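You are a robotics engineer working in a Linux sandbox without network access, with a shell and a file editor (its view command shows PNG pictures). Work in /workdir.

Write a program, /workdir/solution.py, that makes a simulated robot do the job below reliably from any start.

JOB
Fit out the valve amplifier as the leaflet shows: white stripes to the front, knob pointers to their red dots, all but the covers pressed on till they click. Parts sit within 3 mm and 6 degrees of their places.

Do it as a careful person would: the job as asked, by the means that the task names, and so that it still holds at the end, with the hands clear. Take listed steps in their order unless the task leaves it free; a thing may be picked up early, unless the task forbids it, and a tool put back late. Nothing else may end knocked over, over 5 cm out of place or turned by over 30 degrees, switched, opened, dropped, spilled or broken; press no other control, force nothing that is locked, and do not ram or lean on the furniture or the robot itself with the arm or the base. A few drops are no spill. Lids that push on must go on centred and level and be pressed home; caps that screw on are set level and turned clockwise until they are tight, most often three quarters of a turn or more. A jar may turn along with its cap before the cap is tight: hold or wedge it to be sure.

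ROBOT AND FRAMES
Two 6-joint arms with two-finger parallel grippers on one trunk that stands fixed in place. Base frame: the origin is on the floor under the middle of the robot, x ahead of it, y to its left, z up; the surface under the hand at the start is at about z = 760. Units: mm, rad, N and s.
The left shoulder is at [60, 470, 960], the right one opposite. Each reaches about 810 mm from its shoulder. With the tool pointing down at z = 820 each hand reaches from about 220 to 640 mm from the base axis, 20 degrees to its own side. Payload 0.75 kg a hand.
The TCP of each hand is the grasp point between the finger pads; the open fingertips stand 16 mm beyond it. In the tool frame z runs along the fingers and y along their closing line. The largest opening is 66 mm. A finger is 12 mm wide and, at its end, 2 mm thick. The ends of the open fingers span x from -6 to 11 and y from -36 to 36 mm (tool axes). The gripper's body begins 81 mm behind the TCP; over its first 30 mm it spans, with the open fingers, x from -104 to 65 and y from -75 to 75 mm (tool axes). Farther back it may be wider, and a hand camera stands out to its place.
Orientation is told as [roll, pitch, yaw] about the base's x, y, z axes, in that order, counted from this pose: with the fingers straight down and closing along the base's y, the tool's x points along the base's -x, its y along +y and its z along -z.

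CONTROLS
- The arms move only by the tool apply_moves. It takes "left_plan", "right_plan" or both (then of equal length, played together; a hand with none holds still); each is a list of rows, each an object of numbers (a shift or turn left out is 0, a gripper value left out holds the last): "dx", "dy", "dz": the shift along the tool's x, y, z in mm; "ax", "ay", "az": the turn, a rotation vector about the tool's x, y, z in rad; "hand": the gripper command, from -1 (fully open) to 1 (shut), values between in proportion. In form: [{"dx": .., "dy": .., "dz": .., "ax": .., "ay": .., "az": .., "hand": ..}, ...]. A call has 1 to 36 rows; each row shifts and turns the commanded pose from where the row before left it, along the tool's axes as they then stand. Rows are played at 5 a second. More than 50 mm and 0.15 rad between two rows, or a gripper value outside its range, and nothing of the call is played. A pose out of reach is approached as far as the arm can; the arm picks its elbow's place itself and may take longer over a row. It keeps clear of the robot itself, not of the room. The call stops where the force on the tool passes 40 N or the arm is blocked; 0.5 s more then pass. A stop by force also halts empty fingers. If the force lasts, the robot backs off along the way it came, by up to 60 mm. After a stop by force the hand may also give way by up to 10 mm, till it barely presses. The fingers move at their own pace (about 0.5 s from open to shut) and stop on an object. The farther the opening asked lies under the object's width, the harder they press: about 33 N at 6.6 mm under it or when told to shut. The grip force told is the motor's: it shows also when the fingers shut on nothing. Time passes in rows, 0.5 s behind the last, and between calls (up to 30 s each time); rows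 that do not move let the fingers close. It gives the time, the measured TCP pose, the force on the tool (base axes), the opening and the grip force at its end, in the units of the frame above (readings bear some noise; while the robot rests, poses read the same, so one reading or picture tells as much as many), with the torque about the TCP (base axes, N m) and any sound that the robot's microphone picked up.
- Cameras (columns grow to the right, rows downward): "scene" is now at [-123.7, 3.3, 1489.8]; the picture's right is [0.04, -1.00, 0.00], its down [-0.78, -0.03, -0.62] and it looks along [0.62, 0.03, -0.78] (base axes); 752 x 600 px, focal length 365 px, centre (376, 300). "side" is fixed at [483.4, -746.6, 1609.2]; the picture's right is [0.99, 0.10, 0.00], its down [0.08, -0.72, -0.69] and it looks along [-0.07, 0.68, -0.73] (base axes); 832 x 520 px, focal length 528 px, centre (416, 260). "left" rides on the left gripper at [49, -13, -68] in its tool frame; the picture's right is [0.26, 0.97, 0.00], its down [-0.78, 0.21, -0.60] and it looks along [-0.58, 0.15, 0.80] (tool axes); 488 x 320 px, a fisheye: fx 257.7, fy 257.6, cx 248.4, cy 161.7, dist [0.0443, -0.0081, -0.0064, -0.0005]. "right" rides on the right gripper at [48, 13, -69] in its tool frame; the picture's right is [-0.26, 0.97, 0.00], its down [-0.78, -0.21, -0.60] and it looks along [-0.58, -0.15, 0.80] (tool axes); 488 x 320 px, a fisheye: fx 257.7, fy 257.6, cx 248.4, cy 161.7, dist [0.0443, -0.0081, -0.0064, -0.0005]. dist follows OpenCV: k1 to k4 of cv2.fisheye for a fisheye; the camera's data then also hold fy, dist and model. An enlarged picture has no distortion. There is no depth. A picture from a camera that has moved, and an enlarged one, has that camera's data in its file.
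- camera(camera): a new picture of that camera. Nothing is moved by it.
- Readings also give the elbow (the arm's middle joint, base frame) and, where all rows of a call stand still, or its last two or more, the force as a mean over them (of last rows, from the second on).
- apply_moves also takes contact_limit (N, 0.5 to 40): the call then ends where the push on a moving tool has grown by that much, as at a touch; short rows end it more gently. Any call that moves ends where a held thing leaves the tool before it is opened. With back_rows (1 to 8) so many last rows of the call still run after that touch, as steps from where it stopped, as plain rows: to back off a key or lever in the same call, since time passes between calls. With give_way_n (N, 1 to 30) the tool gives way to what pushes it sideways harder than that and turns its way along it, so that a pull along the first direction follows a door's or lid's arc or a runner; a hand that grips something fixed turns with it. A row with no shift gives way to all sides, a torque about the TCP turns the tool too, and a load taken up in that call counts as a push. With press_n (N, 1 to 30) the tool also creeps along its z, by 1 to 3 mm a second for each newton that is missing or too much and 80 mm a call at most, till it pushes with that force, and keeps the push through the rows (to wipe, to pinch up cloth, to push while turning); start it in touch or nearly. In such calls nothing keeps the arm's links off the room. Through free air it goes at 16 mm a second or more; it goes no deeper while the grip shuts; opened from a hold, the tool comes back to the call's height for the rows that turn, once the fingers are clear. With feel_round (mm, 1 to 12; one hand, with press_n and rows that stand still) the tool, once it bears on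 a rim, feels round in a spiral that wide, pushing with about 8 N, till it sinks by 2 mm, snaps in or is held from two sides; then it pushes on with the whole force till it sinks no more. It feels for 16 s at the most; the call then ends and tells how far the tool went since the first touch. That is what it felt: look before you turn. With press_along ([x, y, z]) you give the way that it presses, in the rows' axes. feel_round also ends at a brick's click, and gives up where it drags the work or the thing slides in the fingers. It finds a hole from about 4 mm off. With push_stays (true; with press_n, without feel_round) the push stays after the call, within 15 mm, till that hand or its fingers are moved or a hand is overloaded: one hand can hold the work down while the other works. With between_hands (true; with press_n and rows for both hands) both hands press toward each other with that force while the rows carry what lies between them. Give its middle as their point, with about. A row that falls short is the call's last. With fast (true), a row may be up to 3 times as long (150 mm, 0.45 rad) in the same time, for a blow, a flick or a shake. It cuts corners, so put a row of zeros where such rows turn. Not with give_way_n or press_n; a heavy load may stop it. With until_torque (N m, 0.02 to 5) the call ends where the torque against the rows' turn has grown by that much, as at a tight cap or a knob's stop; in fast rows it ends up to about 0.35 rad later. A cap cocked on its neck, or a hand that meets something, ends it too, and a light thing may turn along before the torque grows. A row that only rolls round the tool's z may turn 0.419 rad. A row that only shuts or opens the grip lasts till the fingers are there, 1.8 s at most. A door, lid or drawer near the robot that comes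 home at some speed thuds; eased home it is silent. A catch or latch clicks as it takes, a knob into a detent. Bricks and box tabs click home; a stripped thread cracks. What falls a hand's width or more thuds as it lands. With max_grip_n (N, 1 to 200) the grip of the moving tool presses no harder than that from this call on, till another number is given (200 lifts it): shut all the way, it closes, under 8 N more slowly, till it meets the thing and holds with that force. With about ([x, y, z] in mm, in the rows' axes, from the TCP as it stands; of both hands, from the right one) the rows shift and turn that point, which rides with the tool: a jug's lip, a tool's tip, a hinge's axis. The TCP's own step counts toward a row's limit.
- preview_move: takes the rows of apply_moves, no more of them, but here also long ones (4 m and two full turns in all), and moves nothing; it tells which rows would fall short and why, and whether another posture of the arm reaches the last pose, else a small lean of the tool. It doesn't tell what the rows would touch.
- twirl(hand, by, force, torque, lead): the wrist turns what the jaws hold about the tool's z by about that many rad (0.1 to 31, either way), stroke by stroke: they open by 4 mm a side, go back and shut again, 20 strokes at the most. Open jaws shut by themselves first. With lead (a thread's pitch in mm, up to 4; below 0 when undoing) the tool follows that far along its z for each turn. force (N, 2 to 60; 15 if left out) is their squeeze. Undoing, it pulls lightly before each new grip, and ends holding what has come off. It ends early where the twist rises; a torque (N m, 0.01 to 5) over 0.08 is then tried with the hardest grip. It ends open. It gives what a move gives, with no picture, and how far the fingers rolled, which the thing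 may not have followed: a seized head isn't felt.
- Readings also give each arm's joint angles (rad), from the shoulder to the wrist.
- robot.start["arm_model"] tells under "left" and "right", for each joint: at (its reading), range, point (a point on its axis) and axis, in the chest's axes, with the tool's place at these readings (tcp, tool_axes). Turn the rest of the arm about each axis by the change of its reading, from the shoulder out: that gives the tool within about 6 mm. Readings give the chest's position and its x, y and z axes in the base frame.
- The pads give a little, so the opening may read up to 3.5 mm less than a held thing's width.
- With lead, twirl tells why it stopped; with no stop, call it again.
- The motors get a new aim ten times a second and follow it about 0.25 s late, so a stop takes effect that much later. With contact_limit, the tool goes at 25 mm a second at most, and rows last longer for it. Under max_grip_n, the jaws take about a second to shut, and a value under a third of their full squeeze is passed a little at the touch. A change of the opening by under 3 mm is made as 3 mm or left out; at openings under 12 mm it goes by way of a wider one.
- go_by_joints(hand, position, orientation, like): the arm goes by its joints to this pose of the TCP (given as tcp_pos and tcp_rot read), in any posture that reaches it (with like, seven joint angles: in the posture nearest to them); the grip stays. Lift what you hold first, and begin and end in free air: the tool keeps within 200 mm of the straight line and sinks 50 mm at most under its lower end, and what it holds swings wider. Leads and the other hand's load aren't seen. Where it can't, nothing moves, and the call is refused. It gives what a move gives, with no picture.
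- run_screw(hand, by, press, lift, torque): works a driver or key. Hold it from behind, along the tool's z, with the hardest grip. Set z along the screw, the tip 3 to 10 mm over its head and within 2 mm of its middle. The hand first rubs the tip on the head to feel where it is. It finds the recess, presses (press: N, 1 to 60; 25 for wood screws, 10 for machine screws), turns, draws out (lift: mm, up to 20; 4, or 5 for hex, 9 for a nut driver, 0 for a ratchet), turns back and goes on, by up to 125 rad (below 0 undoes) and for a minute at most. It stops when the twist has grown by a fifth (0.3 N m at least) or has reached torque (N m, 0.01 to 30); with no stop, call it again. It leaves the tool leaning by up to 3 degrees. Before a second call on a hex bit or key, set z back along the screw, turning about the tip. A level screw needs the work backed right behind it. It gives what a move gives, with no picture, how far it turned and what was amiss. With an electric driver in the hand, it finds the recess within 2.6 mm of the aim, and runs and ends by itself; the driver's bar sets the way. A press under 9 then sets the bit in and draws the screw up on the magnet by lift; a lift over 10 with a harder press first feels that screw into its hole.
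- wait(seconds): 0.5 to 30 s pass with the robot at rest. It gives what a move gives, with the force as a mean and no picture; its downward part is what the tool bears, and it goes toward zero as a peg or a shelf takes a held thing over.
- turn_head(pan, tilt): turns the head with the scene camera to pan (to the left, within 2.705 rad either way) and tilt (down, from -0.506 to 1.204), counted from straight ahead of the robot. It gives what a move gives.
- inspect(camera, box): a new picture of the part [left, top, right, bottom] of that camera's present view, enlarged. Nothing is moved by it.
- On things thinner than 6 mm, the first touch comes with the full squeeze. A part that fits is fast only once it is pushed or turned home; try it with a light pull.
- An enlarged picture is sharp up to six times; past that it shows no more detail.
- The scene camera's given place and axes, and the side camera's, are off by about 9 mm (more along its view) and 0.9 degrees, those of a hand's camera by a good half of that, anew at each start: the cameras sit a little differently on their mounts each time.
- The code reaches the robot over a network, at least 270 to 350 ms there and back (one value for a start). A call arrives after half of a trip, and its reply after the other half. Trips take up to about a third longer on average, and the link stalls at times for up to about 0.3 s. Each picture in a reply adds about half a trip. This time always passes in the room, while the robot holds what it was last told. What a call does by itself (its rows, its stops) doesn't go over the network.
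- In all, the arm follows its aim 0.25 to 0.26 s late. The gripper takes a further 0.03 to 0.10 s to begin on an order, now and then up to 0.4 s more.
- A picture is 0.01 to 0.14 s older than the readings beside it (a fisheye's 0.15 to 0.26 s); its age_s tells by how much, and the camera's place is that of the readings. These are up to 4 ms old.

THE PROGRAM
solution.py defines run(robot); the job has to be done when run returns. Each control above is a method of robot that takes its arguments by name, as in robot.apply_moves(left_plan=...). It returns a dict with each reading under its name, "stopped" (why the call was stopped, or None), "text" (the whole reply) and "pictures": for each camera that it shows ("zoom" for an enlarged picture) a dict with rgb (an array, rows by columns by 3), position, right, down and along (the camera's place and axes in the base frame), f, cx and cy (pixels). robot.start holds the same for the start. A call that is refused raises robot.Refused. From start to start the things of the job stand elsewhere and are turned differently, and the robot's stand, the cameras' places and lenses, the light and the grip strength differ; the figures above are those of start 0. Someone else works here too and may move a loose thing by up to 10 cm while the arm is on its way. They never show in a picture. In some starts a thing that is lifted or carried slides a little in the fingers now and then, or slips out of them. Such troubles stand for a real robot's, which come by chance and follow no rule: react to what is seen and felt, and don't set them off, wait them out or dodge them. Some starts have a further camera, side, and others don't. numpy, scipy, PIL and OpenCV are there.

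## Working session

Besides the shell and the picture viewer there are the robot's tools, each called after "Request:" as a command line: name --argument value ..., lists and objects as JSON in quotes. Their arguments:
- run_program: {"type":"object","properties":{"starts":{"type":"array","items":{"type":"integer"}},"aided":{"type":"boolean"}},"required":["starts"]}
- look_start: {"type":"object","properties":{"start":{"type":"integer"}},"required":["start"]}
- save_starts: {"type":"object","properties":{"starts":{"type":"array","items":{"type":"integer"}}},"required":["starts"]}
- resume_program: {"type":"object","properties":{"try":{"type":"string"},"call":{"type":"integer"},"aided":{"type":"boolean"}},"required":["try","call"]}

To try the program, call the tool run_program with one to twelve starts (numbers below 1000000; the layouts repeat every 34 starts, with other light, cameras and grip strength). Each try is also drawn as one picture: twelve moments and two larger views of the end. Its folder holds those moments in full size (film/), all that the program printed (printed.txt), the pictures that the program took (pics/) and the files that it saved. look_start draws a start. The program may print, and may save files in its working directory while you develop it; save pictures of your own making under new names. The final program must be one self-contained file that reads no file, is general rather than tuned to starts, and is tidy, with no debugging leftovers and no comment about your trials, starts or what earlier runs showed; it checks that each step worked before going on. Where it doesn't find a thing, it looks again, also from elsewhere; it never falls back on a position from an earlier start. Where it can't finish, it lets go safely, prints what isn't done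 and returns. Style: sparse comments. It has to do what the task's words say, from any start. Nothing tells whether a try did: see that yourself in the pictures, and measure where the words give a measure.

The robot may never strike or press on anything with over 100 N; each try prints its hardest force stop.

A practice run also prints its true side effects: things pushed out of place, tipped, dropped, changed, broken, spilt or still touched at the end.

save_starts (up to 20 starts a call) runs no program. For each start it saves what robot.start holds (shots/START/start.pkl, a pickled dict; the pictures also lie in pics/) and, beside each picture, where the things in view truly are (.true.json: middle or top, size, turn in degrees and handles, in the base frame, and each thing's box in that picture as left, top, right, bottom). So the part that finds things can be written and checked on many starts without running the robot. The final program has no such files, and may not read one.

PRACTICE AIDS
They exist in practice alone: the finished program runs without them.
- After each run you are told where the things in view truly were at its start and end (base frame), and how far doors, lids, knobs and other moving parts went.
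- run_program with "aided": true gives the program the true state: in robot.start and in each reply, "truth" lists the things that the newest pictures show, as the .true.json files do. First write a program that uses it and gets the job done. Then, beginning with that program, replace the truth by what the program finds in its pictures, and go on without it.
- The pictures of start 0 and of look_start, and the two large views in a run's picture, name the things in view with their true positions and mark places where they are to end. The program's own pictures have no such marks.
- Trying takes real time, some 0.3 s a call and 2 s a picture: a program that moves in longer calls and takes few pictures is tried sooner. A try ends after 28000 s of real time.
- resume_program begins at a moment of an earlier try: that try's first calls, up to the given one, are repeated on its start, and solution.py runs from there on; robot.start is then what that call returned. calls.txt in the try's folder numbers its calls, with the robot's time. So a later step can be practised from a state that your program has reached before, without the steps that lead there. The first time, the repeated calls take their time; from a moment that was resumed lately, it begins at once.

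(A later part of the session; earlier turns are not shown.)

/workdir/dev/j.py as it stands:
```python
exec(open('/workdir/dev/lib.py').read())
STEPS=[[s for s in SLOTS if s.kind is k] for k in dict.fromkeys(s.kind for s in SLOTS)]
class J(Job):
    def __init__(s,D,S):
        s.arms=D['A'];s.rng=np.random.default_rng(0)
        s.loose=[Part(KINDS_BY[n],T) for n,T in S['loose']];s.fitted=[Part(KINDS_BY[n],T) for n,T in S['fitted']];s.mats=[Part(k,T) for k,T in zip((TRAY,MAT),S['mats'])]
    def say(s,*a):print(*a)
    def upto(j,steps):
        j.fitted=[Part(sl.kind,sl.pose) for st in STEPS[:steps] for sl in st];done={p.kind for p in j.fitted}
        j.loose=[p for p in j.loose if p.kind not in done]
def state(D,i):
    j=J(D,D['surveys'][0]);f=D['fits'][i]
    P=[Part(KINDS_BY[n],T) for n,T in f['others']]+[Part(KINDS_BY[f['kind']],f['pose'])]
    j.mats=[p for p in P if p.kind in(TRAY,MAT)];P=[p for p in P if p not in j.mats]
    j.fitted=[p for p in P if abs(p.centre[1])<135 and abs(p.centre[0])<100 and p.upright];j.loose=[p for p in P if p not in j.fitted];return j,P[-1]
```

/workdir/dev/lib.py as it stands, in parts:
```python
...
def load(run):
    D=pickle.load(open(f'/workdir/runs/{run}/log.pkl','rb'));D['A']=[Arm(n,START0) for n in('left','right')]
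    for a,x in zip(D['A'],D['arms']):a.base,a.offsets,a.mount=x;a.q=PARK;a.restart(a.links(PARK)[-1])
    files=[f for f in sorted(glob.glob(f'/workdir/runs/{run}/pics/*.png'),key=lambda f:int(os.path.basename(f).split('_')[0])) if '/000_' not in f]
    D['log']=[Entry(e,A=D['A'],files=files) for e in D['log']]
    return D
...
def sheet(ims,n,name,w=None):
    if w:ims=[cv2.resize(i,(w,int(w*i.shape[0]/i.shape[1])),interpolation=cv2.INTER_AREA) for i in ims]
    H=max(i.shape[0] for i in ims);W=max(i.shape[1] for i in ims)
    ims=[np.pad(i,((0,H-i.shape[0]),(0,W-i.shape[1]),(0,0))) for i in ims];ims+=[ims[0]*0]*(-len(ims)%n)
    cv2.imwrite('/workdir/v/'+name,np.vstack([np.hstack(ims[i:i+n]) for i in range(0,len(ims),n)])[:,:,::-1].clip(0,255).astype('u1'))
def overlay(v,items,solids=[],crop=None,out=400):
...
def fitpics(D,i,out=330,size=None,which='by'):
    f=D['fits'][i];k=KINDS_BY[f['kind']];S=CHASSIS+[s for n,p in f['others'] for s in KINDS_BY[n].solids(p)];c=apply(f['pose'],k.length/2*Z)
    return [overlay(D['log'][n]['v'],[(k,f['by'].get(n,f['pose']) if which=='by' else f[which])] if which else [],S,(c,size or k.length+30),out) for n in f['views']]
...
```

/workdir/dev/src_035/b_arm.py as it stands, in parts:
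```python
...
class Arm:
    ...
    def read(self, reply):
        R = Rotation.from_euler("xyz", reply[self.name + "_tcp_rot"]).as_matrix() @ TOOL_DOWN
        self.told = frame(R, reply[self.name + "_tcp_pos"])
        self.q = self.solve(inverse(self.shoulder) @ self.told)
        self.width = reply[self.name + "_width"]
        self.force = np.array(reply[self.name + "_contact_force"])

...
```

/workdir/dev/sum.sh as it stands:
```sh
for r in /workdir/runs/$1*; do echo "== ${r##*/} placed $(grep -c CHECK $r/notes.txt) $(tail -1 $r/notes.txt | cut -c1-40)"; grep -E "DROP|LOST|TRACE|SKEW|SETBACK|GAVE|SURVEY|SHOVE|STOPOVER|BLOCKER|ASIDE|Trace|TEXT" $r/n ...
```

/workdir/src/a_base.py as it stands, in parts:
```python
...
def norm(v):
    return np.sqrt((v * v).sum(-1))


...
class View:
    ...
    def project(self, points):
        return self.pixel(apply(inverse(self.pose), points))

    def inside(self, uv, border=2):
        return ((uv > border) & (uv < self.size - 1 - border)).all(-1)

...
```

Request:
run_program --starts '[369,368,136,14,371,372,1021,1022,1023,1028]' --aided true

```text
start 369: the program ran to its end; ended at 2586 s after 1498 calls; force stops 0; side effects: none; picture: runs/037_start369/film.png
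truly, at the start (base frame, mm): transformer cover middle [579.0, -124.0, 792.0], turned -93.0 degrees; transformer cover middle [564.0, -239.0, 792.0], turned -86.0 degrees; power valve middle [383.0, 481.0, 811.0], turned -93.0 degrees; power valve middle [475.0, 405.0, 811.0], turned -93.0 degrees; power valve middle [471.0, 333.0, 811.0], turned -93.0 degrees; power valve middle [569.0, 401.0, 811.0], turned -93.0 degrees; driver valve middle [376.0, 338.0, 799.0], turned -93.0 degrees; driver valve middle [507.0, 469.0, 783.0], turned 10.0 degrees; rectifier valve middle [566.0, 329.0, 817.0], turned -93.0 degrees; capacitor middle [541.0, 471.0, 783.0], turned -3.0 degrees; capacitor middle [600.0, 453.0, 783.0], turned 115.0 degrees; valve shield middle [492.0, -73.0, 786.0], turned -66.0 degrees; valve shield middle [466.0, -170.0, 786.0], turned -34.0 degrees; amplifier knob middle [395.0, -99.0, 776.0], turned -93.0 degrees; amplifier knob middle [392.0, -169.0, 776.0], turned -93.0 degrees; amplifier knob middle [390.0, -215.0, 776.0], turned 28.0 degrees
truly, at the end (base frame, mm): transformer cover middle [546.0, 229.0, 828.0], turned 0.0 degrees; transformer cover middle [547.0, 22.0, 828.0], turned 0.0 degrees; power valve middle [480.0, 218.0, 847.0], turned -90.0 degrees; power valve middle [480.0, 94.0, 847.0], turned -90.0 degrees; power valve middle [480.0, 156.0, 847.0], turned -90.0 degrees; power valve middle [480.0, 32.0, 847.0], turned -89.0 degrees; driver valve middle [416.0, 72.0, 835.0], turned -90.0 degrees; driver valve middle [416.0, 178.0, 835.0], turned -90.0 degrees; rectifier valve middle [547.0, 125.0, 853.0], turned -90.0 degrees; capacitor middle [547.0, 172.0, 837.0], turned -91.0 degrees; capacitor middle [547.0, 78.0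, 837.0], turned -90.0 degrees; valve shield middle [416.0, 178.0, 838.0], turned -150.0 degrees; valve shield middle [416.0, 72.0, 838.0], turned -115.0 degrees; amplifier knob middle [414.0, 233.0, 816.0], turned -89.0 degrees; amplifier knob middle [414.0, 125.0, 816.0], turned -92.0 degrees; amplifier knob middle [414.0, 17.0, 816.0], turned -91.0 degrees

start 368: the program ran to its end; ended at 2368 s after 1437 calls; force stops 0; side effects: none; picture: runs/037_start368/film.png
truly, at the start (base frame, mm): transformer cover middle [474.0, -96.0, 792.0], turned -5.0 degrees; transformer cover middle [472.0, -192.0, 792.0], turned -82.0 degrees; power valve middle [289.0, 473.0, 811.0], turned -87.0 degrees; power valve middle [387.0, 406.0, 811.0], turned -87.0 degrees; power valve middle [391.0, 334.0, 811.0], turned -87.0 degrees; power valve middle [482.0, 411.0, 811.0], turned -87.0 degrees; driver valve middle [296.0, 330.0, 799.0], turned -87.0 degrees; driver valve middle [384.0, 478.0, 799.0], turned -87.0 degrees; rectifier valve middle [486.0, 339.0, 817.0], turned -87.0 degrees; capacitor middle [331.0, 404.0, 783.0], turned -108.0 degrees; capacitor middle [436.0, 402.0, 783.0], turned 179.0 degrees; valve shield middle [273.0, -46.0, 786.0], turned 129.0 degrees; valve shield middle [373.0, -185.0, 786.0], turned 38.0 degrees; amplifier knob middle [292.0, -104.0, 776.0], turned 161.0 degrees; amplifier knob middle [281.0, -163.0, 776.0], turned -82.0 degrees; amplifier knob middle [291.0, -232.0, 776.0], turned -82.0 degrees
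truly, at the end (base frame, mm): transformer cover middle [447.0, 22.0, 828.0], turned 0.0 degrees; transformer cover middle [447.0, 228.0, 828.0], turned 180.0 degrees; power valve middle [380.0, 218.0, 847.0], turned -90.0 degrees; power valve middle [380.0, 32.0, 847.0], turned -90.0 degrees; power valve middle [380.0, 94.0, 847.0], turned -90.0 degrees; power valve middle [380.0, 156.0, 847.0], turned -90.0 degrees; driver valve middle [316.0, 72.0, 835.0], turned -90.0 degrees; driver valve middle [316.0, 178.0, 835.0], turned -90.0 degrees; rectifier valve middle [447.0, 125.0, 853.0], turned -91.0 degrees; capacitor middle [447.0, 172.0, 837.0], turned -90.0 degrees; capacitor middle [447.0, 78.0, 837.0], turned -90.0 degrees; valve shield middle [316.0, 178.0, 838.0], turned 165.0 degrees; valve shield middle [316.0, 72.0, 838.0], turned -132.0 degrees; amplifier knob middle [314.0, 17.0, 816.0], turned -89.0 degrees; amplifier knob middle [314.0, 233.0, 816.0], turned -92.0 degrees; amplifier knob middle [314.0, 125.0, 816.0], turned -91.0 degrees

start 136: the program ran to its end; ended at 3115 s after 1808 calls; force stops 0; side effects: amp cell0 is still touched; picture: runs/037_start136/film.png
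truly, at the start (base frame, mm): transformer cover middle [468.0, -145.0, 792.0], turned -88.0 degrees; transformer cover middle [473.0, -255.0, 792.0], turned -88.0 degrees; power valve middle [275.0, 414.0, 811.0], turned -82.0 degrees; power valve middle [379.0, 355.0, 811.0], turned -82.0 degrees; power valve middle [389.0, 284.0, 811.0], turned -82.0 degrees; power valve middle [473.0, 368.0, 811.0], turned -82.0 degrees; driver valve middle [295.0, 271.0, 799.0], turned -82.0 degrees; driver valve middle [370.0, 427.0, 799.0], turned -82.0 degrees; rectifier valve middle [483.0, 297.0, 817.0], turned -82.0 degrees; capacitor middle [251.0, 337.0, 783.0], turned -51.0 degrees; capacitor middle [320.0, 347.0, 783.0], turned 100.0 degrees; valve shield middle [362.0, -170.0, 786.0], turned -157.0 degrees; valve shield middle [373.0, -318.0, 786.0], turned 60.0 degrees; amplifier knob middle [296.0, -140.0, 776.0], turned -107.0 degrees; amplifier knob middle [286.0, -208.0, 776.0], turned -88.0 degrees; amplifier knob middle [289.0, -278.0, 776.0], turned -88.0 degrees
truly, at the end (base frame, mm): transformer cover middle [446.0, 178.0, 828.0], turned 0.0 degrees; transformer cover middle [446.0, -28.0, 828.0], turned 90.0 degrees; power valve middle [380.0, 168.0, 847.0], turned -90.0 degrees; power valve middle [380.0, -18.0, 847.0], turned -91.0 degrees; power valve middle [380.0, 44.0, 847.0], turned -90.0 degrees; power valve middle [380.0, 106.0, 847.0], turned -89.0 degrees; driver valve middle [316.0, 22.0, 835.0], turned -90.0 degrees; driver valve middle [316.0, 128.0, 835.0], turned -90.0 degrees; rectifier valve middle [447.0, 75.0, 853.0], turned -90.0 degrees; capacitor middle [188.0, 312.0, 769.0], turned -2.0 degrees; capacitor middle [447.0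, 28.0, 837.0], turned -90.0 degrees; valve shield middle [316.0, 128.0, 838.0], turned -129.0 degrees; valve shield middle [316.0, 22.0, 838.0], turned -166.0 degrees; amplifier knob middle [314.0, 183.0, 816.0], turned -90.0 degrees; amplifier knob middle [314.0, 75.0, 816.0], turned -91.0 degrees; amplifier knob middle [314.0, -33.0, 816.0], turned -89.0 degrees

start 14: the program ran to its end; ended at 2460 s after 1534 calls; force stops 0; side effects: none; picture: runs/037_start14/film.png
truly, at the start (base frame, mm): transformer cover middle [575.0, -108.0, 792.0], turned -89.0 degrees; transformer cover middle [572.0, -199.0, 792.0], turned -165.0 degrees; power valve middle [363.0, 610.0, 775.0], turned 92.0 degrees; power valve middle [480.0, 405.0, 811.0], turned -90.0 degrees; power valve middle [465.0, 307.0, 783.0], turned 20.0 degrees; power valve middle [575.0, 405.0, 811.0], turned -90.0 degrees; driver valve middle [385.0, 333.0, 799.0], turned -90.0 degrees; driver valve middle [480.0, 477.0, 799.0], turned -90.0 degrees; rectifier valve middle [575.0, 333.0, 817.0], turned -90.0 degrees; capacitor middle [388.0, 441.0, 783.0], turned 54.0 degrees; capacitor middle [615.0, 463.0, 783.0], turned -31.0 degrees; valve shield middle [450.0, -158.0, 786.0], turned -127.0 degrees; valve shield middle [580.0, -276.0, 786.0], turned -167.0 degrees; amplifier knob middle [390.0, -96.0, 776.0], turned -89.0 degrees; amplifier knob middle [391.0, -166.0, 776.0], turned -89.0 degrees; amplifier knob middle [406.0, -222.0, 776.0], turned 19.0 degrees
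truly, at the end (base frame, mm): transformer cover middle [546.0, 22.0, 828.0], turned 90.0 degrees; transformer cover middle [546.0, 229.0, 828.0], turned 180.0 degrees; power valve middle [480.0, 156.0, 847.0], turned -90.0 degrees; power valve middle [480.0, 32.0, 847.0], turned -90.0 degrees; power valve middle [480.0, 218.0, 847.0], turned -90.0 degrees; power valve middle [480.0, 94.0, 847.0], turned -90.0 degrees; driver valve middle [416.0, 178.0, 835.0], turned -90.0 degrees; driver valve middle [416.0, 72.0, 835.0], turned -90.0 degrees; rectifier valve middle [547.0, 125.0, 853.0], turned -90.0 degrees; capacitor middle [547.0, 172.0, 837.0], turned -90.0 degrees; capacitor middle [547.0, 78.0, 837.0], turned -89.0 degrees; valve shield middle [416.0, 178.0, 838.0], turned -168.0 degrees; valve shield middle [416.0, 72.0, 838.0], turned -85.0 degrees; amplifier knob middle [414.0, 233.0, 816.0], turned -91.0 degrees; amplifier knob middle [414.0, 17.0, 816.0], turned -90.0 degrees; amplifier knob middle [414.0, 125.0, 816.0], turned -91.0 degrees

start 371: the program ran to its end; ended at 2130 s after 1283 calls; force stops 0; side effects: none; picture: runs/037_start371/film.png
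truly, at the start (base frame, mm): transformer cover middle [466.0, -157.0, 792.0], turned -88.0 degrees; transformer cover middle [451.0, -282.0, 792.0], turned -69.0 degrees; power valve middle [318.0, 441.0, 811.0], turned -95.0 degrees; power valve middle [406.0, 360.0, 811.0], turned -95.0 degrees; power valve middle [399.0, 289.0, 811.0], turned -95.0 degrees; power valve middle [500.0, 351.0, 811.0], turned -95.0 degrees; driver valve middle [314.0, 264.0, 783.0], turned -110.0 degrees; driver valve middle [413.0, 432.0, 799.0], turned -95.0 degrees; rectifier valve middle [494.0, 280.0, 817.0], turned -95.0 degrees; capacitor middle [363.0, 424.0, 783.0], turned 82.0 degrees; capacitor middle [507.0, 423.0, 801.0], turned -95.0 degrees; valve shield middle [397.0, -112.0, 786.0], turned -39.0 degrees; valve shield middle [356.0, -285.0, 786.0], turned -145.0 degrees; amplifier knob middle [300.0, -142.0, 776.0], turned 134.0 degrees; amplifier knob middle [290.0, -229.0, 776.0], turned -92.0 degrees; amplifier knob middle [295.0, -297.0, 776.0], turned -15.0 degrees
truly, at the end (base frame, mm): transformer cover middle [446.0, 179.0, 828.0], turned 0.0 degrees; transformer cover middle [446.0, -29.0, 828.0], turned -180.0 degrees; power valve middle [380.0, -18.0, 847.0], turned -90.0 degrees; power valve middle [380.0, 44.0, 847.0], turned -90.0 degrees; power valve middle [380.0, 106.0, 847.0], turned -90.0 degrees; power valve middle [380.0, 168.0, 847.0], turned -89.0 degrees; driver valve middle [316.0, 128.0, 835.0], turned -89.0 degrees; driver valve middle [316.0, 22.0, 835.0], turned -90.0 degrees; rectifier valve middle [447.0, 75.0, 853.0], turned -90.0 degrees; capacitor middle [447.0, 122.0, 837.0], turned -90.0 degrees; capacitor middle [447.0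, 28.0, 837.0], turned -90.0 degrees; valve shield middle [316.0, 22.0, 838.0], turned -151.0 degrees; valve shield middle [316.0, 128.0, 838.0], turned -104.0 degrees; amplifier knob middle [314.0, 183.0, 816.0], turned -92.0 degrees; amplifier knob middle [314.0, 75.0, 816.0], turned -91.0 degrees; amplifier knob middle [314.0, -33.0, 816.0], turned -87.0 degrees

start 372: the program ran to its end; ended at 2048 s after 1220 calls; force stops 0; side effects: none; picture: runs/037_start372/film.png
truly, at the start (base frame, mm): transformer cover middle [481.0, -155.0, 792.0], turned -92.0 degrees; transformer cover middle [492.0, -278.0, 792.0], turned 157.0 degrees; power valve middle [295.0, 443.0, 811.0], turned -93.0 degrees; power valve middle [386.0, 366.0, 811.0], turned -93.0 degrees; power valve middle [382.0, 294.0, 811.0], turned -93.0 degrees; power valve middle [481.0, 361.0, 811.0], turned -93.0 degrees; driver valve middle [287.0, 299.0, 799.0], turned -93.0 degrees; driver valve middle [390.0, 438.0, 799.0], turned -93.0 degrees; rectifier valve middle [477.0, 289.0, 817.0], turned -93.0 degrees; capacitor middle [436.0, 444.0, 783.0], turned -79.0 degrees; capacitor middle [432.0, 350.0, 783.0], turned 96.0 degrees; valve shield middle [405.0, -181.0, 786.0], turned -47.0 degrees; valve shield middle [381.0, -309.0, 786.0], turned -125.0 degrees; amplifier knob middle [298.0, -159.0, 776.0], turned -99.0 degrees; amplifier knob middle [294.0, -204.0, 776.0], turned -92.0 degrees; amplifier knob middle [292.0, -274.0, 776.0], turned -92.0 degrees
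truly, at the end (base frame, mm): transformer cover middle [446.0, 178.0, 828.0], turned 0.0 degrees; transformer cover middle [447.0, -28.0, 828.0], turned 0.0 degrees; power valve middle [380.0, 168.0, 847.0], turned -89.0 degrees; power valve middle [380.0, 106.0, 847.0], turned -90.0 degrees; power valve middle [380.0, 44.0, 847.0], turned -91.0 degrees; power valve middle [380.0, -18.0, 847.0], turned -89.0 degrees; driver valve middle [316.0, 22.0, 835.0], turned -90.0 degrees; driver valve middle [316.0, 128.0, 835.0], turned -90.0 degrees; rectifier valve middle [447.0, 75.0, 853.0], turned -90.0 degrees; capacitor middle [447.0, 28.0, 837.0], turned -90.0 degrees; capacitor middle [447.0, 122.0, 837.0], turned -90.0 degrees; valve shield middle [316.0, 22.0, 838.0], turned -92.0 degrees; valve shield middle [316.0, 128.0, 838.0], turned -75.0 degrees; amplifier knob middle [314.0, -33.0, 816.0], turned -89.0 degrees; amplifier knob middle [314.0, 183.0, 816.0], turned -92.0 degrees; amplifier knob middle [314.0, 75.0, 816.0], turned -92.0 degrees

start 1021: the program ran to its end; ended at 3227 s after 1831 calls; force stops 0; side effects: none; picture: runs/037_start1021/film.png
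truly, at the start (base frame, mm): transformer cover middle [470.0, -155.0, 792.0], turned -90.0 degrees; transformer cover middle [464.0, -254.0, 792.0], turned -1.0 degrees; power valve middle [307.0, 454.0, 811.0], turned -94.0 degrees; power valve middle [424.0, 363.0, 782.0], turned -17.0 degrees; power valve middle [393.0, 304.0, 811.0], turned -94.0 degrees; power valve middle [492.0, 370.0, 811.0], turned -94.0 degrees; driver valve middle [298.0, 310.0, 799.0], turned -94.0 degrees; driver valve middle [402.0, 448.0, 799.0], turned -94.0 degrees; rectifier valve middle [488.0, 298.0, 817.0], turned -94.0 degrees; capacitor middle [303.0, 420.0, 783.0], turned -72.0 degrees; capacitor middle [458.0, 435.0, 783.0], turned 66.0 degrees; valve shield middle [231.0, -132.0, 785.0], turned -174.0 degrees; valve shield middle [357.0, -303.0, 786.0], turned 11.0 degrees; amplifier knob middle [285.0, -140.0, 776.0], turned -90.0 degrees; amplifier knob middle [285.0, -210.0, 776.0], turned -90.0 degrees; amplifier knob middle [285.0, -280.0, 776.0], turned -90.0 degrees
truly, at the end (base frame, mm): transformer cover middle [636.0, 55.0, 787.0], turned 27.0 degrees; transformer cover middle [446.0, 178.0, 828.0], turned 0.0 degrees; power valve middle [380.0, 44.0, 847.0], turned -90.0 degrees; power valve middle [380.0, 168.0, 847.0], turned -90.0 degrees; power valve middle [380.0, 106.0, 847.0], turned -91.0 degrees; power valve middle [380.0, -18.0, 847.0], turned -88.0 degrees; driver valve middle [316.0, 22.0, 835.0], turned -90.0 degrees; driver valve middle [316.0, 128.0, 835.0], turned -90.0 degrees; rectifier valve middle [447.0, 75.0, 853.0], turned -90.0 degrees; capacitor middle [447.0, 28.0, 837.0], turned -90.0 degrees; capacitor middle [447.0, 122.0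, 837.0], turned -89.0 degrees; valve shield middle [316.0, 128.0, 838.0], turned -150.0 degrees; valve shield middle [350.0, -83.0, 801.0], turned -53.0 degrees; amplifier knob middle [314.0, 183.0, 816.0], turned -91.0 degrees; amplifier knob middle [314.0, 75.0, 816.0], turned -89.0 degrees; amplifier knob middle [314.0, -33.0, 816.0], turned -89.0 degrees

start 1022: the program ran to its end; ended at 3416 s after 1945 calls; force stops 0; side effects: none; picture: runs/037_start1022/film.png
truly, at the start (base frame, mm): transformer cover middle [584.0, -256.0, 792.0], turned -93.0 degrees; transformer cover middle [578.0, -366.0, 792.0], turned -93.0 degrees; power valve middle [393.0, 343.0, 811.0], turned -94.0 degrees; power valve middle [484.0, 265.0, 811.0], turned -94.0 degrees; power valve middle [479.0, 194.0, 811.0], turned -94.0 degrees; power valve middle [578.0, 259.0, 811.0], turned -94.0 degrees; driver valve middle [384.0, 200.0, 799.0], turned -94.0 degrees; driver valve middle [488.0, 337.0, 799.0], turned -94.0 degrees; rectifier valve middle [574.0, 188.0, 817.0], turned -94.0 degrees; capacitor middle [543.0, 334.0, 783.0], turned 137.0 degrees; capacitor middle [444.0, 335.0, 783.0], turned -9.0 degrees; valve shield middle [452.0, -218.0, 786.0], turned -68.0 degrees; valve shield middle [480.0, -297.0, 786.0], turned 11.0 degrees; amplifier knob middle [400.0, -230.0, 776.0], turned -93.0 degrees; amplifier knob middle [378.0, -303.0, 776.0], turned 92.0 degrees; amplifier knob middle [392.0, -370.0, 776.0], turned -93.0 degrees
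truly, at the end (base frame, mm): transformer cover middle [546.0, -128.0, 828.0], turned 0.0 degrees; transformer cover middle [547.0, 78.0, 828.0], turned -91.0 degrees; power valve middle [480.0, -118.0, 847.0], turned -90.0 degrees; power valve middle [480.0, -56.0, 847.0], turned -90.0 degrees; power valve middle [480.0, 6.0, 847.0], turned -91.0 degrees; power valve middle [480.0, 68.0, 847.0], turned -91.0 degrees; driver valve middle [416.0, -78.0, 835.0], turned -90.0 degrees; driver valve middle [416.0, 28.0, 835.0], turned -90.0 degrees; rectifier valve middle [547.0, -25.0, 853.0], turned -90.0 degrees; capacitor middle [547.0, -72.0, 837.0], turned -90.0 degrees; capacitor middle [547.0, 22.0, 837.0], turned -90.0 degrees; valve shield middle [416.0, 28.0, 838.0], turned -91.0 degrees; valve shield middle [416.0, -78.0, 838.0], turned -117.0 degrees; amplifier knob middle [414.0, -133.0, 816.0], turned -89.0 degrees; amplifier knob middle [414.0, -25.0, 816.0], turned -89.0 degrees; amplifier knob middle [414.0, 83.0, 816.0], turned -91.0 degrees

start 1023: the program ran to its end; ended at 2534 s after 1457 calls; force stops 0; side effects: none; picture: runs/037_start1023/film.png
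truly, at the start (base frame, mm): transformer cover middle [474.0, -333.0, 792.0], turned -105.0 degrees; transformer cover middle [474.0, -424.0, 792.0], turned -89.0 degrees; power valve middle [286.0, 266.0, 811.0], turned -87.0 degrees; power valve middle [368.0, 190.0, 811.0], turned -65.0 degrees; power valve middle [387.0, 126.0, 811.0], turned -87.0 degrees; power valve middle [479.0, 202.0, 811.0], turned -87.0 degrees; driver valve middle [292.0, 122.0, 799.0], turned -87.0 degrees; driver valve middle [381.0, 270.0, 799.0], turned -87.0 degrees; rectifier valve middle [482.0, 130.0, 817.0], turned -87.0 degrees; capacitor middle [259.0, 171.0, 783.0], turned -132.0 degrees; capacitor middle [505.0, 280.0, 783.0], turned -160.0 degrees; valve shield middle [387.0, -263.0, 786.0], turned -110.0 degrees; valve shield middle [366.0, -483.0, 786.0], turned 0.0 degrees; amplifier knob middle [287.0, -301.0, 776.0], turned -89.0 degrees; amplifier knob middle [270.0, -351.0, 776.0], turned -66.0 degrees; amplifier knob middle [289.0, -441.0, 776.0], turned -89.0 degrees
truly, at the end (base frame, mm): transformer cover middle [447.0, 29.0, 828.0], turned -180.0 degrees; transformer cover middle [446.0, -178.0, 828.0], turned -90.0 degrees; power valve middle [380.0, -44.0, 847.0], turned -91.0 degrees; power valve middle [380.0, 18.0, 847.0], turned -91.0 degrees; power valve middle [380.0, -168.0, 847.0], turned -90.0 degrees; power valve middle [380.0, -106.0, 847.0], turned -90.0 degrees; driver valve middle [316.0, -22.0, 835.0], turned -90.0 degrees; driver valve middle [316.0, -128.0, 835.0], turned -90.0 degrees; rectifier valve middle [447.0, -75.0, 853.0], turned -90.0 degrees; capacitor middle [447.0, -28.0, 837.0], turned -90.0 degrees; capacitor middle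 [447.0, -122.0, 837.0], turned -90.0 degrees; valve shield middle [316.0, -128.0, 838.0], turned -123.0 degrees; valve shield middle [316.0, -22.0, 838.0], turned 60.0 degrees; amplifier knob middle [314.0, -183.0, 816.0], turned -89.0 degrees; amplifier knob middle [314.0, 33.0, 816.0], turned -90.0 degrees; amplifier knob middle [314.0, -75.0, 816.0], turned -88.0 degrees

start 1028: the program ran to its end; ended at 2272 s after 1382 calls; force stops 0; side effects: none; picture: runs/037_start1028/film.png
truly, at the start (base frame, mm): transformer cover middle [516.0, -193.0, 792.0], turned -88.0 degrees; transformer cover middle [519.0, -303.0, 792.0], turned -88.0 degrees; power valve middle [330.0, 384.0, 811.0], turned -88.0 degrees; power valve middle [428.0, 316.0, 811.0], turned -88.0 degrees; power valve middle [430.0, 244.0, 811.0], turned -88.0 degrees; power valve middle [522.0, 319.0, 811.0], turned -88.0 degrees; driver valve middle [335.0, 241.0, 799.0], turned -88.0 degrees; driver valve middle [425.0, 388.0, 799.0], turned -88.0 degrees; rectifier valve middle [525.0, 247.0, 817.0], turned -88.0 degrees; capacitor middle [380.0, 318.0, 783.0], turned 52.0 degrees; capacitor middle [546.0, 375.0, 783.0], turned 113.0 degrees; valve shield middle [394.0, -231.0, 786.0], turned -34.0 degrees; valve shield middle [412.0, -298.0, 786.0], turned -10.0 degrees; amplifier knob middle [315.0, -182.0, 776.0], turned -92.0 degrees; amplifier knob middle [332.0, -254.0, 776.0], turned -88.0 degrees; amplifier knob middle [334.0, -324.0, 776.0], turned -88.0 degrees
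truly, at the end (base frame, mm): transformer cover middle [498.0, -77.0, 828.0], turned 0.0 degrees; transformer cover middle [496.0, 129.0, 828.0], turned -90.0 degrees; power valve middle [430.0, -6.0, 847.0], turned -90.0 degrees; power valve middle [430.0, 56.0, 847.0], turned -89.0 degrees; power valve middle [430.0, 118.0, 847.0], turned -90.0 degrees; power valve middle [430.0, -68.0, 847.0], turned -91.0 degrees; driver valve middle [366.0, 78.0, 835.0], turned -90.0 degrees; driver valve middle [366.0, -28.0, 835.0], turned -90.0 degrees; rectifier valve middle [497.0, 25.0, 853.0], turned -91.0 degrees; capacitor middle [497.0, -22.0, 837.0], turned -89.0 degrees; capacitor middle [497.0, 72.0, 837.0], turned -91.0 degrees; valve shield middle [366.0, -28.0, 838.0], turned -94.0 degrees; valve shield middle [366.0, 78.0, 838.0], turned -80.0 degrees; amplifier knob middle [364.0, 133.0, 816.0], turned -89.0 degrees; amplifier knob middle [364.0, -83.0, 816.0], turned -90.0 degrees; amplifier knob middle [364.0, 25.0, 816.0], turned -90.0 degrees
```

```bash
cd /workdir && sh dev/sum.sh 037 140 24
```

```text
== 037_start1021 placed 19 [3226|237] LOST valve shield
[228|60] SURVEY missing min 0.34
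[313|66] ASIDE valve shield [ -24.1 -213.3 7.9] 0
[379|68] DROP transformer cover [ 89.7 -115. 170. ]
[384|68] SETBACK transformer cover the arm was stopped on its way
[398|69] TRACE [ 90. -232. 15.] missing transformer cover last valve shield [ -24.3 -213.4 42.5] 0.36
[404|70] TRACE [258. -24. 15.] missing last transformer cover [252.6 -20. 31.3] 0.53
[516|72] SETBACK transformer cover the fingers cannot get at the part
[522|73] SETBACK transformer cover the fingers cannot get at the part
[550|77] GAVE UP transformer cover: the fingers cannot get at the part
[618|83] DROP capacitor [ 51. -107.5 214.1]
[619|83] TEXT appl heard: thud
[623|83] SETBACK capacitor the arm was stopped on its way
[638|84] TRACE [ 74. 360. 15.] missing capacitor last transformer cover [254.4 -19.9 29.6] 0.53
[644|85] TRACE [ 218. -168. 15.] missing last capacitor [ 233.1 -167.9 15.7] 0.49
[1081|99] SKEW
[1087|99] DROP rectifier valve [ 69.2 -1. 224.4]
[1092|99] SETBACK rectifier valve the arm was stopped on its way
[1106|101] TRACE [170. 16. 15.] missing rectifier valve last transformer cover [254.4 -19.9 29.6] 0.53
[1113|102] TRACE [170. 256. 15.] missing rectifier valve last transformer cover [254.4 -19.9 29.6] 0.53
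[1153|104] TRACE [74. -8. 60.] missing last rectifier valve [67.3 -0.1 95.7] 0.48
[1654|128] DROP power valve [ 2.6 91.9 153.6]
[1660|128] SETBACK power valve the arm was stopped on its way
[1673|129] TRACE [ 42. 280. 15.] missing power valve last transformer cover [254.4 -19.9 29.6] 0.53
[1714|131] TRACE [10. 96. 60.] missing last power valve [-0.3 93.2 89.7] 0.6
== 037_start1022 placed 21 [3408|221] FINAL valve shield False [ 0.
[218|51] SURVEY missing min 0.36
[278|53] DROP transformer cover [ 113.3 -270.9 129.7]
[284|53] SETBACK transformer cover the arm was stopped on its way
[297|54] TRACE [ 146. -304. 15.] missing last transformer cover [ 109.8 -298.3 33.5] 0.53
[527|62] SETBACK capacitor the part is no longer there
[542|64] TRACE [ 74. 360. 15.] missing capacitor last driver valve [ 8.4 362.1 40. ] 0.36
[650|74] SURVEY missing min 0.36
[897|92] TEXT appl stopped in row 6 (left hand): the held thing left the tool; the commanded pose is now the measured one
[898|92] SETBACK capacitor the part slipped out
[913|94] TRACE [-38. 352. 15.] missing capacitor last driver valve [ 8.4 362.1 40. ] 0.36
[1344|124] DROP power valve [ 5.8 151.9 170.3]
[1345|124] TEXT appl heard: thud
[1349|124] SETBACK power valve the arm was stopped on its way
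[1362|125] TRACE [ 18. 160. 15.] missing last power valve [ 38.9 153.8 18. ] 0.33
[1530|134] SKEW
[1618|136] TEXT appl heard: pop
[1625|136] SETBACK power valve the part clicked home askew
[1628|137] SETBACK power valve the part sits in the hand otherwise than planned
[2031|156] SHOVE power valve [ 41.3 154.3 15.5] [-124.7 17.9 -0. ] 143.04 [-0. -0.4 -0.9] [ 0.3 -0.9 0.4] [ 6.8 -2.6 -3. ]
[2084|159] SETBACK power valve the part is no longer there
[2276|184] SHOVE power valve [-76. 149.4 15.2] [-22. -0.6 -0. ] 36.92 [-0.1 -0.2 -1. ] [-1. 0.1 0.1] [ 8.1 -5.5 -2.5]
[2710|200] STOPOVER 10.81 34.05 [-132. 25. 0.]
[3174|212] DROP valve shield [ -35.8 -223.8 123.5]
[3180|212] SETBACK valve shield the arm was stopped on its way
== 037_start1023 placed 23 [2524|167] FINAL valve shield False [ 0.
[213|49] SURVEY missing min 0.36
[304|54] ASIDE valve shield [ 10.7 -215.1 26.2] 0
[609|64] DROP capacitor [ 37.2 96.1 207.1]
[615|64] SETBACK capacitor the arm was stopped on its way
[629|65] TRACE [-126. 248. 15.] missing capacitor last valve shield [ 5.5 -248.1 26.5] 0.39
[635|66] TRACE [-62. 168. 15.] missing last capacitor [-57.3 174.7 23.3] 0.45
[841|98] BLOCKER driver valve [-87.7 197.2 40.4]
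[886|102] ASIDE driver valve [-91. 269.1 9.6] 11
[1372|131] DROP power valve [-28.4 239.7 173.4]
[1374|131] TEXT appl heard: thud
[1378|131] SETBACK power valve the arm was stopped on its way
[1392|132] TRACE [-30. 232. 15.] missing last power valve [-27.1 233.2 52.4] 0.49
[1642|145] SKEW
== 037_start1028 placed 21 [2263|128] FINAL valve shield False [-0.
[211|53] SURVEY missing min 0.37
[480|59] DROP capacitor [-58.8 296.8 143.8]
[482|59] TEXT appl heard: thud
[486|59] SETBACK capacitor the arm was stopped on its way
[611|71] SURVEY missing min 0.37
[736|74] SKEW
[811|75] TEXT wait heard: pop
[817|75] SETBACK capacitor the part clicked home askew
[1751|113] DROP amplifier knob [-66.4 0.9 153.9]
[1757|113] SETBACK amplifier knob the arm was stopped on its way
[1801|115] TRACE [-70. 0. 60.] missing last amplifier knob [-66.2 -0.3 57.4] 0.58
== 037_start136 placed 18 [3108|279] FINAL valve shield False [ 0.
[208|63] SURVEY missing min 0.27
[302|68] ASIDE valve shield [ -20.7 -327.4 75.5] 0
[345|69] SETBACK transformer cover the part has moved
[475|73] TEXT appl stopped in row 6 (right hand): the held thing left the tool; the commanded pose is now the measured one
[476|73] SETBACK transformer cover the part slipped out
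[489|74] TRACE [ 122. -376. 15.] missing transformer cover last valve shield [ -19.2 -326.6 42.7] 0.33
[494|74] TRACE [ -30. -424. 15.] missing transformer cover last valve shield [ -19.2 -326.6 42.7] 0.33
[600|85] SURVEY missing min 0.27
[733|93] TEXT appl stopped in row 7 (left hand): the held thing left the tool; the commanded pose is now the measured one
[735|93] SETBACK capacitor the part slipped out
[746|94] TRACE [-126. 256. 15.] missing capacitor last valve shield [ -19.2 -326.6 42.7] 0.33
[752|95] TRACE [258. 720. 15.] missing capacitor last valve shield [ -19.2 -326.6 42.7] 0.33
[758|96] TRACE [-30. 720. 15.] missing capacitor last valve shield [ -19.2 -326.6 42.7] 0.33
[764|96] TRACE [-22. 376. 15.] missing capacitor last valve shield [ -19.2 -326.6 42.7] 0.33
[882|116] SURVEY missing capacitor min 0.27
[1014|133] SURVEY missing capacitor min 0.27
[1467|172] TRACE [-126. 256. 15.] missing capacitor last valve shield [ -19.2 -326.6 42.7] 0.33
[1473|172] TRACE [-62. 280. 15.] missing capacitor last valve shield [ -19.2 -326.6 42.7] 0.33
[1479|173] TRACE [258. 720. 15.] missing capacitor last valve shield [ -19.2 -326.6 42.7] 0.33
[1518|175] TRACE [ 74. -64. 60.] missing capacitor last valve shield [ -19.2 -326.6 42.7] 0.33
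[2010|236] LOST capacitor
== 037_start14 placed 19 [2453|129] FINAL valve shield False [ 0.
[202|57] SURVEY missing min 0.37
[285|61] ASIDE valve shield [ 33.1 -384.8 26.3] 0
[439|64] TEXT appl stopped in row 9 (right hand): the held thing left the tool; the commanded pose is now the measured one
[441|64] SETBACK transformer cover the arm was stopped on its way
[454|66] TRACE [ 106. -208. 15.] missing last transformer cover [ 76.1 -240.4 37.1] 0.64
[1888|113] SETBACK amplifier knob the part is no longer there
[1900|113] TRACE [ -86. -288. 15.] missing amplifier knob last valve shield [ 12.5 -356.5 27.1] 0.47
[1906|114] TRACE [-102. -216. 15.] missing last amplifier knob [-105.4 -217. 17.4] 0.25
[1930|116] STOPOVER 11.34 41.53 [-132. -100. 0.]
== 037_start368 placed 21 [2359|146] FINAL valve shield False [-0.
[218|49] SURVEY missing min 0.36
[301|56] ASIDE valve shield [ -30.8 -254.4 75.4] 0
[305|56] TEXT appl stopped in row 4 (right hand): the held thing left the tool; the commanded pose is now the measured one
[306|56] SETBACK transformer cover the arm was stopped on its way
[1591|115] STOPOVER 15.7 inf [-132. -100. 0.]
[1902|121] TRACE [ 98. -232. 15.] missing valve shield last valve shield [ -6.2 -310.4 26.7] 0.36
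[1908|121] TRACE [ 98. -312. 15.] missing valve shield last valve shield [ -6.2 -310.4 26.7] 0.36
[1914|122] TRACE [ 42. 272. 15.] missing valve shield last valve shield [ -6.2 -310.4 26.7] 0.36
[1920|122] TRACE [-38. 296. 15.] missing valve shield last valve shield [ -6.2 -310.4 26.7] 0.36
[2026|135] SURVEY missing min 0.36
== 037_start369 placed 21 [2577|183] FINAL valve shield False [ 0.
[221|71] SURVEY missing min 0.32
[260|72] SETBACK transformer cover the part has moved
[299|73] SETBACK transformer cover the grasp failed
[315|74] TRACE [ 82. -216. 15.] missing transformer cover last capacitor [ 60.6 345.6 23.8] 0.36
[320|75] TRACE [ 122. -272. 15.] missing transformer cover last capacitor [ 60.6 345.6 23.8] 0.36
[326|75] TRACE [ 74. -272. 15.] missing transformer cover last capacitor [ 60.6 345.6 23.8] 0.36
[437|86] SURVEY missing min 0.32
[941|125] SHOVE capacitor [ 61.2 346.2 24.2] [ 1.7 15.9 -0. ] 30.41 [ 0.1 -0.1 -1. ] [-0.6 -0.8 0. ] [-7.8 -1.3 1.4]
[2009|169] STOPOVER 12.82 inf [-132. -100. 0.]
== 037_start371 placed 20 [2120|119] FINAL valve shield False [ 0.
[220|55] SURVEY missing min 0.33
[489|63] ASIDE driver valve [-51.9 226.9 23.5] 0
== 037_start372 placed 20 [2039|125] FINAL valve shield False [-0.
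[222|61] SURVEY missing min 0.31
```

```bash
cd /workdir && w(){ echo "== $1"; grep -vE "press " runs/037_start$1/notes.txt | awk -F'[][|]' -v a=$2 -v b=$3 '$2>=a&&$2<=b' | cut -c1-150; }; w 368 295 345; w 369 221 310; w 1021 2700 3300 | tail -22; w 1023 1642 1760
```

```text
== 368
[297|56] width 35.9
[301|56] fit 2 [ 0.3 0.4 -0.2 1.1 -0.2 0. ] 0.65 149 0.05 1.13
[301|56] ASIDE valve shield [ -30.8 -254.4 75.4] 0
[305|56] TEXT appl stopped in row 4 (right hand): the held thing left the tool; the commanded pose is now the measured one
[306|56] SETBACK transformer cover the arm was stopped on its way
[312|57] PLAN transformer cover [ 92.7 -316.7 31.2] up True right 9.15 h33/t45 h34/t30
[324|58] fit 3 [-0.4 0.2 1.2 0. 0.4 -0.3] 0.84 231 0.01 0.05
[331|58] pick pick [-1.7 -1. -0.9 0.7 -1.2 -0.6] [-2.5 -2.1 2.2]
[334|58] settled 1 [0.6 0.5 1.4]
[337|58] width 53.0
[340|58] fit 4 [-0.5 -0.2 0.2 0.1 0.6 0.4] 0.78 249 0.01 0.31
[340|58] PLAN transformer cover [ 90.3 -317. 61.7] up True right 8.49 h34/t45 h34/t30
== 369
[221|71] SURVEY missing min 0.32 mats [ -5.1 279.6 -2.7] [ 5.2 -298.4 -2.9]
[221|72] PLAN transformer cover [ 97.8 -248.6 31.5] up True right 10.35 h36/t45 h34/t30
[260|72] fit 0 [21.3 4.7 2. -0.7 0.1 5.7] 0.46 130 0.01 1.93
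[260|72] SETBACK transformer cover the part has moved
[267|72] STILL? valve shield [ 10.3 -198. 27.5] 0.59 154 4.78
[267|73] PLAN transformer cover [ 119.4 -244.8 33.7] up True right 9.6 h33/t45 h34/t30
[279|73] fit 1 [ 5. 0.7 -0.1 -0.1 -1.6 -2.1] 0.39 141 0.0 0.23
[287|73] pick pick [ 2.2 -1.1 -0.7 0.4 0.7 0.7] [-2.2 -1. 2.9]
[290|73] settled 1 [-0.6 -0.4 -2. ]
[293|73] width 49.0
[299|73] SETBACK transformer cover the grasp failed
[307|73] STILL? transformer cover [ 124. -244.1 33.6] 0.2 155 1.83
== 1021
[2814|185] SURVEY missing valve shield min 0.53 mats [ 15.7 301.9 -3.5] [ 0.2 -284.1 -0. ]
[2953|201] SURVEY missing valve shield min 0.53 mats [ 15.7 301.9 -3.5] [ 0.2 -284.1 -0. ]
[3086|223] SURVEY missing valve shield min 0.53 mats [ 15.8 301.6 -3.5] [ -0.1 -284.3 -0. ]
[3226|237] SURVEY missing valve shield min 0.53 mats [ 15.8 301.6 -3.5] [ -0.1 -284.3 -0. ]
[3226|237] LOST valve shield
== 1023
[1642|145] fit 61 [-0.2 0.2 0.5 0.4 -0. 0. ] 0.54 173 mark -2 0.97 0.02 0.41
[1642|145] PLAN driver valve [-23.1 346.8 70.6] up True left 1.31 h43/t30
[1642|145] SKEW
[1650|146] fit 62 [-0.1 -0.1 0.3 -0.2 -0. 0. ] 0.51 122 mark 0 0.00 0.06 0.0
[1657|146] settled 1 [ 0.6 0.4 -0.6]
[1660|146] probe 0 [-0.4 0.2 -1.3 0.2 0.2 -0.2] [-0.8 2.8 5.7]
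[1670|146] down [ 0. -1. 2.8 -0.2 -0.2 0. ] [-2.8 7. 4. ]
[1689|146] fit 63 [-0.1 0.1 1.6 -0.1 0. -0. ] 0.67 118 mark 0 0.89 0.01
[1689|146] CHECK driver valve True False [ 0.1 -0.1 1.6] 9.85
[1700|147] fit 64 [ 1. -0.5 0.6 0.1 0.1 -0. ] 0.68 212 mark -1 0.92 0.0 0.75
[1708|147] pick pick [-0.1 0.7 -0.6 -0.4 0.4 0.1] [0.5 2. 2.9]
[1708|147] settled 0 [0.7 0. 0.6]
[1710|147] width 25.5
[1710|147] TWIST right -9.85
[1727|147] fit 65 [-0.2 -0.1 2. 0. -0. 0. ] 0.67 118 mark -1 0.88 0.01
[1727|147] CHECK driver valve True False [0.2 0.1 2. ] -0.27
[1744|147] settled 2 [ 0. -0.2 -0.2]
[1759|148] TEXT appl heard: snap
```

```bash
cd /workdir && cat > dev/t_d.py <<'E'
exec(open('/workdir/dev/j.py').read())
D=load('037_start369');ims=fitpics(D,0,330,170)+fitpics(D,1,330,170)
D=load('037_start1021');S=D['surveys'][-1]
c=np.array([-30,-158,40.]);V=[D['log'][n]['v'] for n in S['views']];V=[v for v in V if v.inside(v.project(c),40)]
ims+=[overlay(v,[],[],(c,170),330) for v in V[:4]]
sheet(ims,4,'a.png')
print(grep:=[l for l in open('/workdir/runs/037_start1021/notes.txt') if 'DROP' in l or 'TRACE' in l][-7:])
import collections
sh=collections.defaultdict(list)
for r in glob.glob('/workdir/runs/03[57]*'):
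    D=pickle.load(open(r+'/log.pkl','rb'))
    for l in open(r+'/notes.txt'):
        m=re.match(r'\[.*?\] fit (\d+) \[(.*?)\] (\S+) (\d+)',l)
        if m and int(m[1])<len(D['fits']):
            f=D['fits'][int(m[1])];tag=D['log'][f['views'][0]]['tag']
            if 'grasp' in tag:sh[f['kind']].append((float(m[3]),round(norm(np.array(m[2].split()[:3],float)),1),r[-13:],m[1]))
for k,v in sh.items():print(k,len(v),[tuple(map(str,x)) for x in sorted(v)[:4]],'BIG',[tuple(map(str,x)) for x in v if x[1]>5])
E
python3 dev/t_d.py
```

```text
['[1714|131] TRACE [10. 96. 60.] missing last power valve [-0.3 93.2 89.7] 0.6\n', '[2540|156] DROP valve shield [ -12.5 -125.1 199.1]\n', '[2560|157] TRACE [ -14. -392. 15.] missing valve shield valve shield last transformer cover [254.4 -19.9 29.6] 0.53\n', '[2566|157] TRACE [ 2. -152. 15.] missing valve shield valve shield last transformer cover [254.4 -19.9 29.6] 0.53\n', '[2572|158] TRACE [ 10. -232. 15.] missing last valve shield [ -30.3 -225. 43.9] 0.54\n', '[2654|163] TRACE [ -30. -224. 15.] missing valve shield last transformer cover [254.4 -19.9 29.6] 0.53\n', '[2690|164] TRACE [-78. 40. 60.] missing valve shield last transformer cover [254.4 -19.9 29.6] 0.53\n']
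transformer cover 44 [('0.39', '5.0', '/037_start369', '1'), ('0.46', '21.9', '/037_start369', '0'), ('0.71', '0.4', '037_start1028', '6'), ('0.72', '2.0', '/035_start370', '4')] BIG [('0.46', '21.9', '/037_start369', '0'), ('0.76', '30.3', '/037_start136', '4')]
capacitor 42 [('0.54', '0.9', '/037_start136', '19'), ('0.57', '0.9', '/035_start373', '15'), ('0.61', '0.2', '037_start1021', '20'), ('0.61', '0.5', '/035_start355', '15')] BIG []
rectifier valve 16 [('0.54', '0.6', '037_start1021', '43'), ('0.55', '1.1', '/035_start367', '27'), ('0.58', '0.3', '037_start1021', '41'), ('0.58', '0.5', '/037_start371', '27')] BIG []
power valve 89 [('0.48', '0.7', '/035_start361', '48'), ('0.52', '0.7', '/035_start361', '44'), ('0.53', '2.2', '/035_start369', '138'), ('0.54', '0.5', '/035_start369', '113')] BIG []
driver valve 33 [('0.5', '2.1', '/037_start136', '51'), ('0.52', '0.7', '/035_start361', '56'), ('0.54', '0.8', '037_start1028', '60'), ('0.54', '1.2', '/035_start367', '47')] BIG []
amplifier knob 74 [('0.06', '1.8', 's/037_start14', '82'), ('0.5', '1.8', '/035_start370', '64'), ('0.55', '1.6', '/035_start370', '57'), ('0.65', '0.7', '/035_start361', '78')] BIG []
valve shield 42 [('0.49', '0.4', '037_start1021', '1'), ('0.51', '0.7', '/035_start370', '69'), ('0.52', '0.2', '/035_start361', '1'), ('0.54', '1.2', '/035_start361', '94')] BIG []
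```

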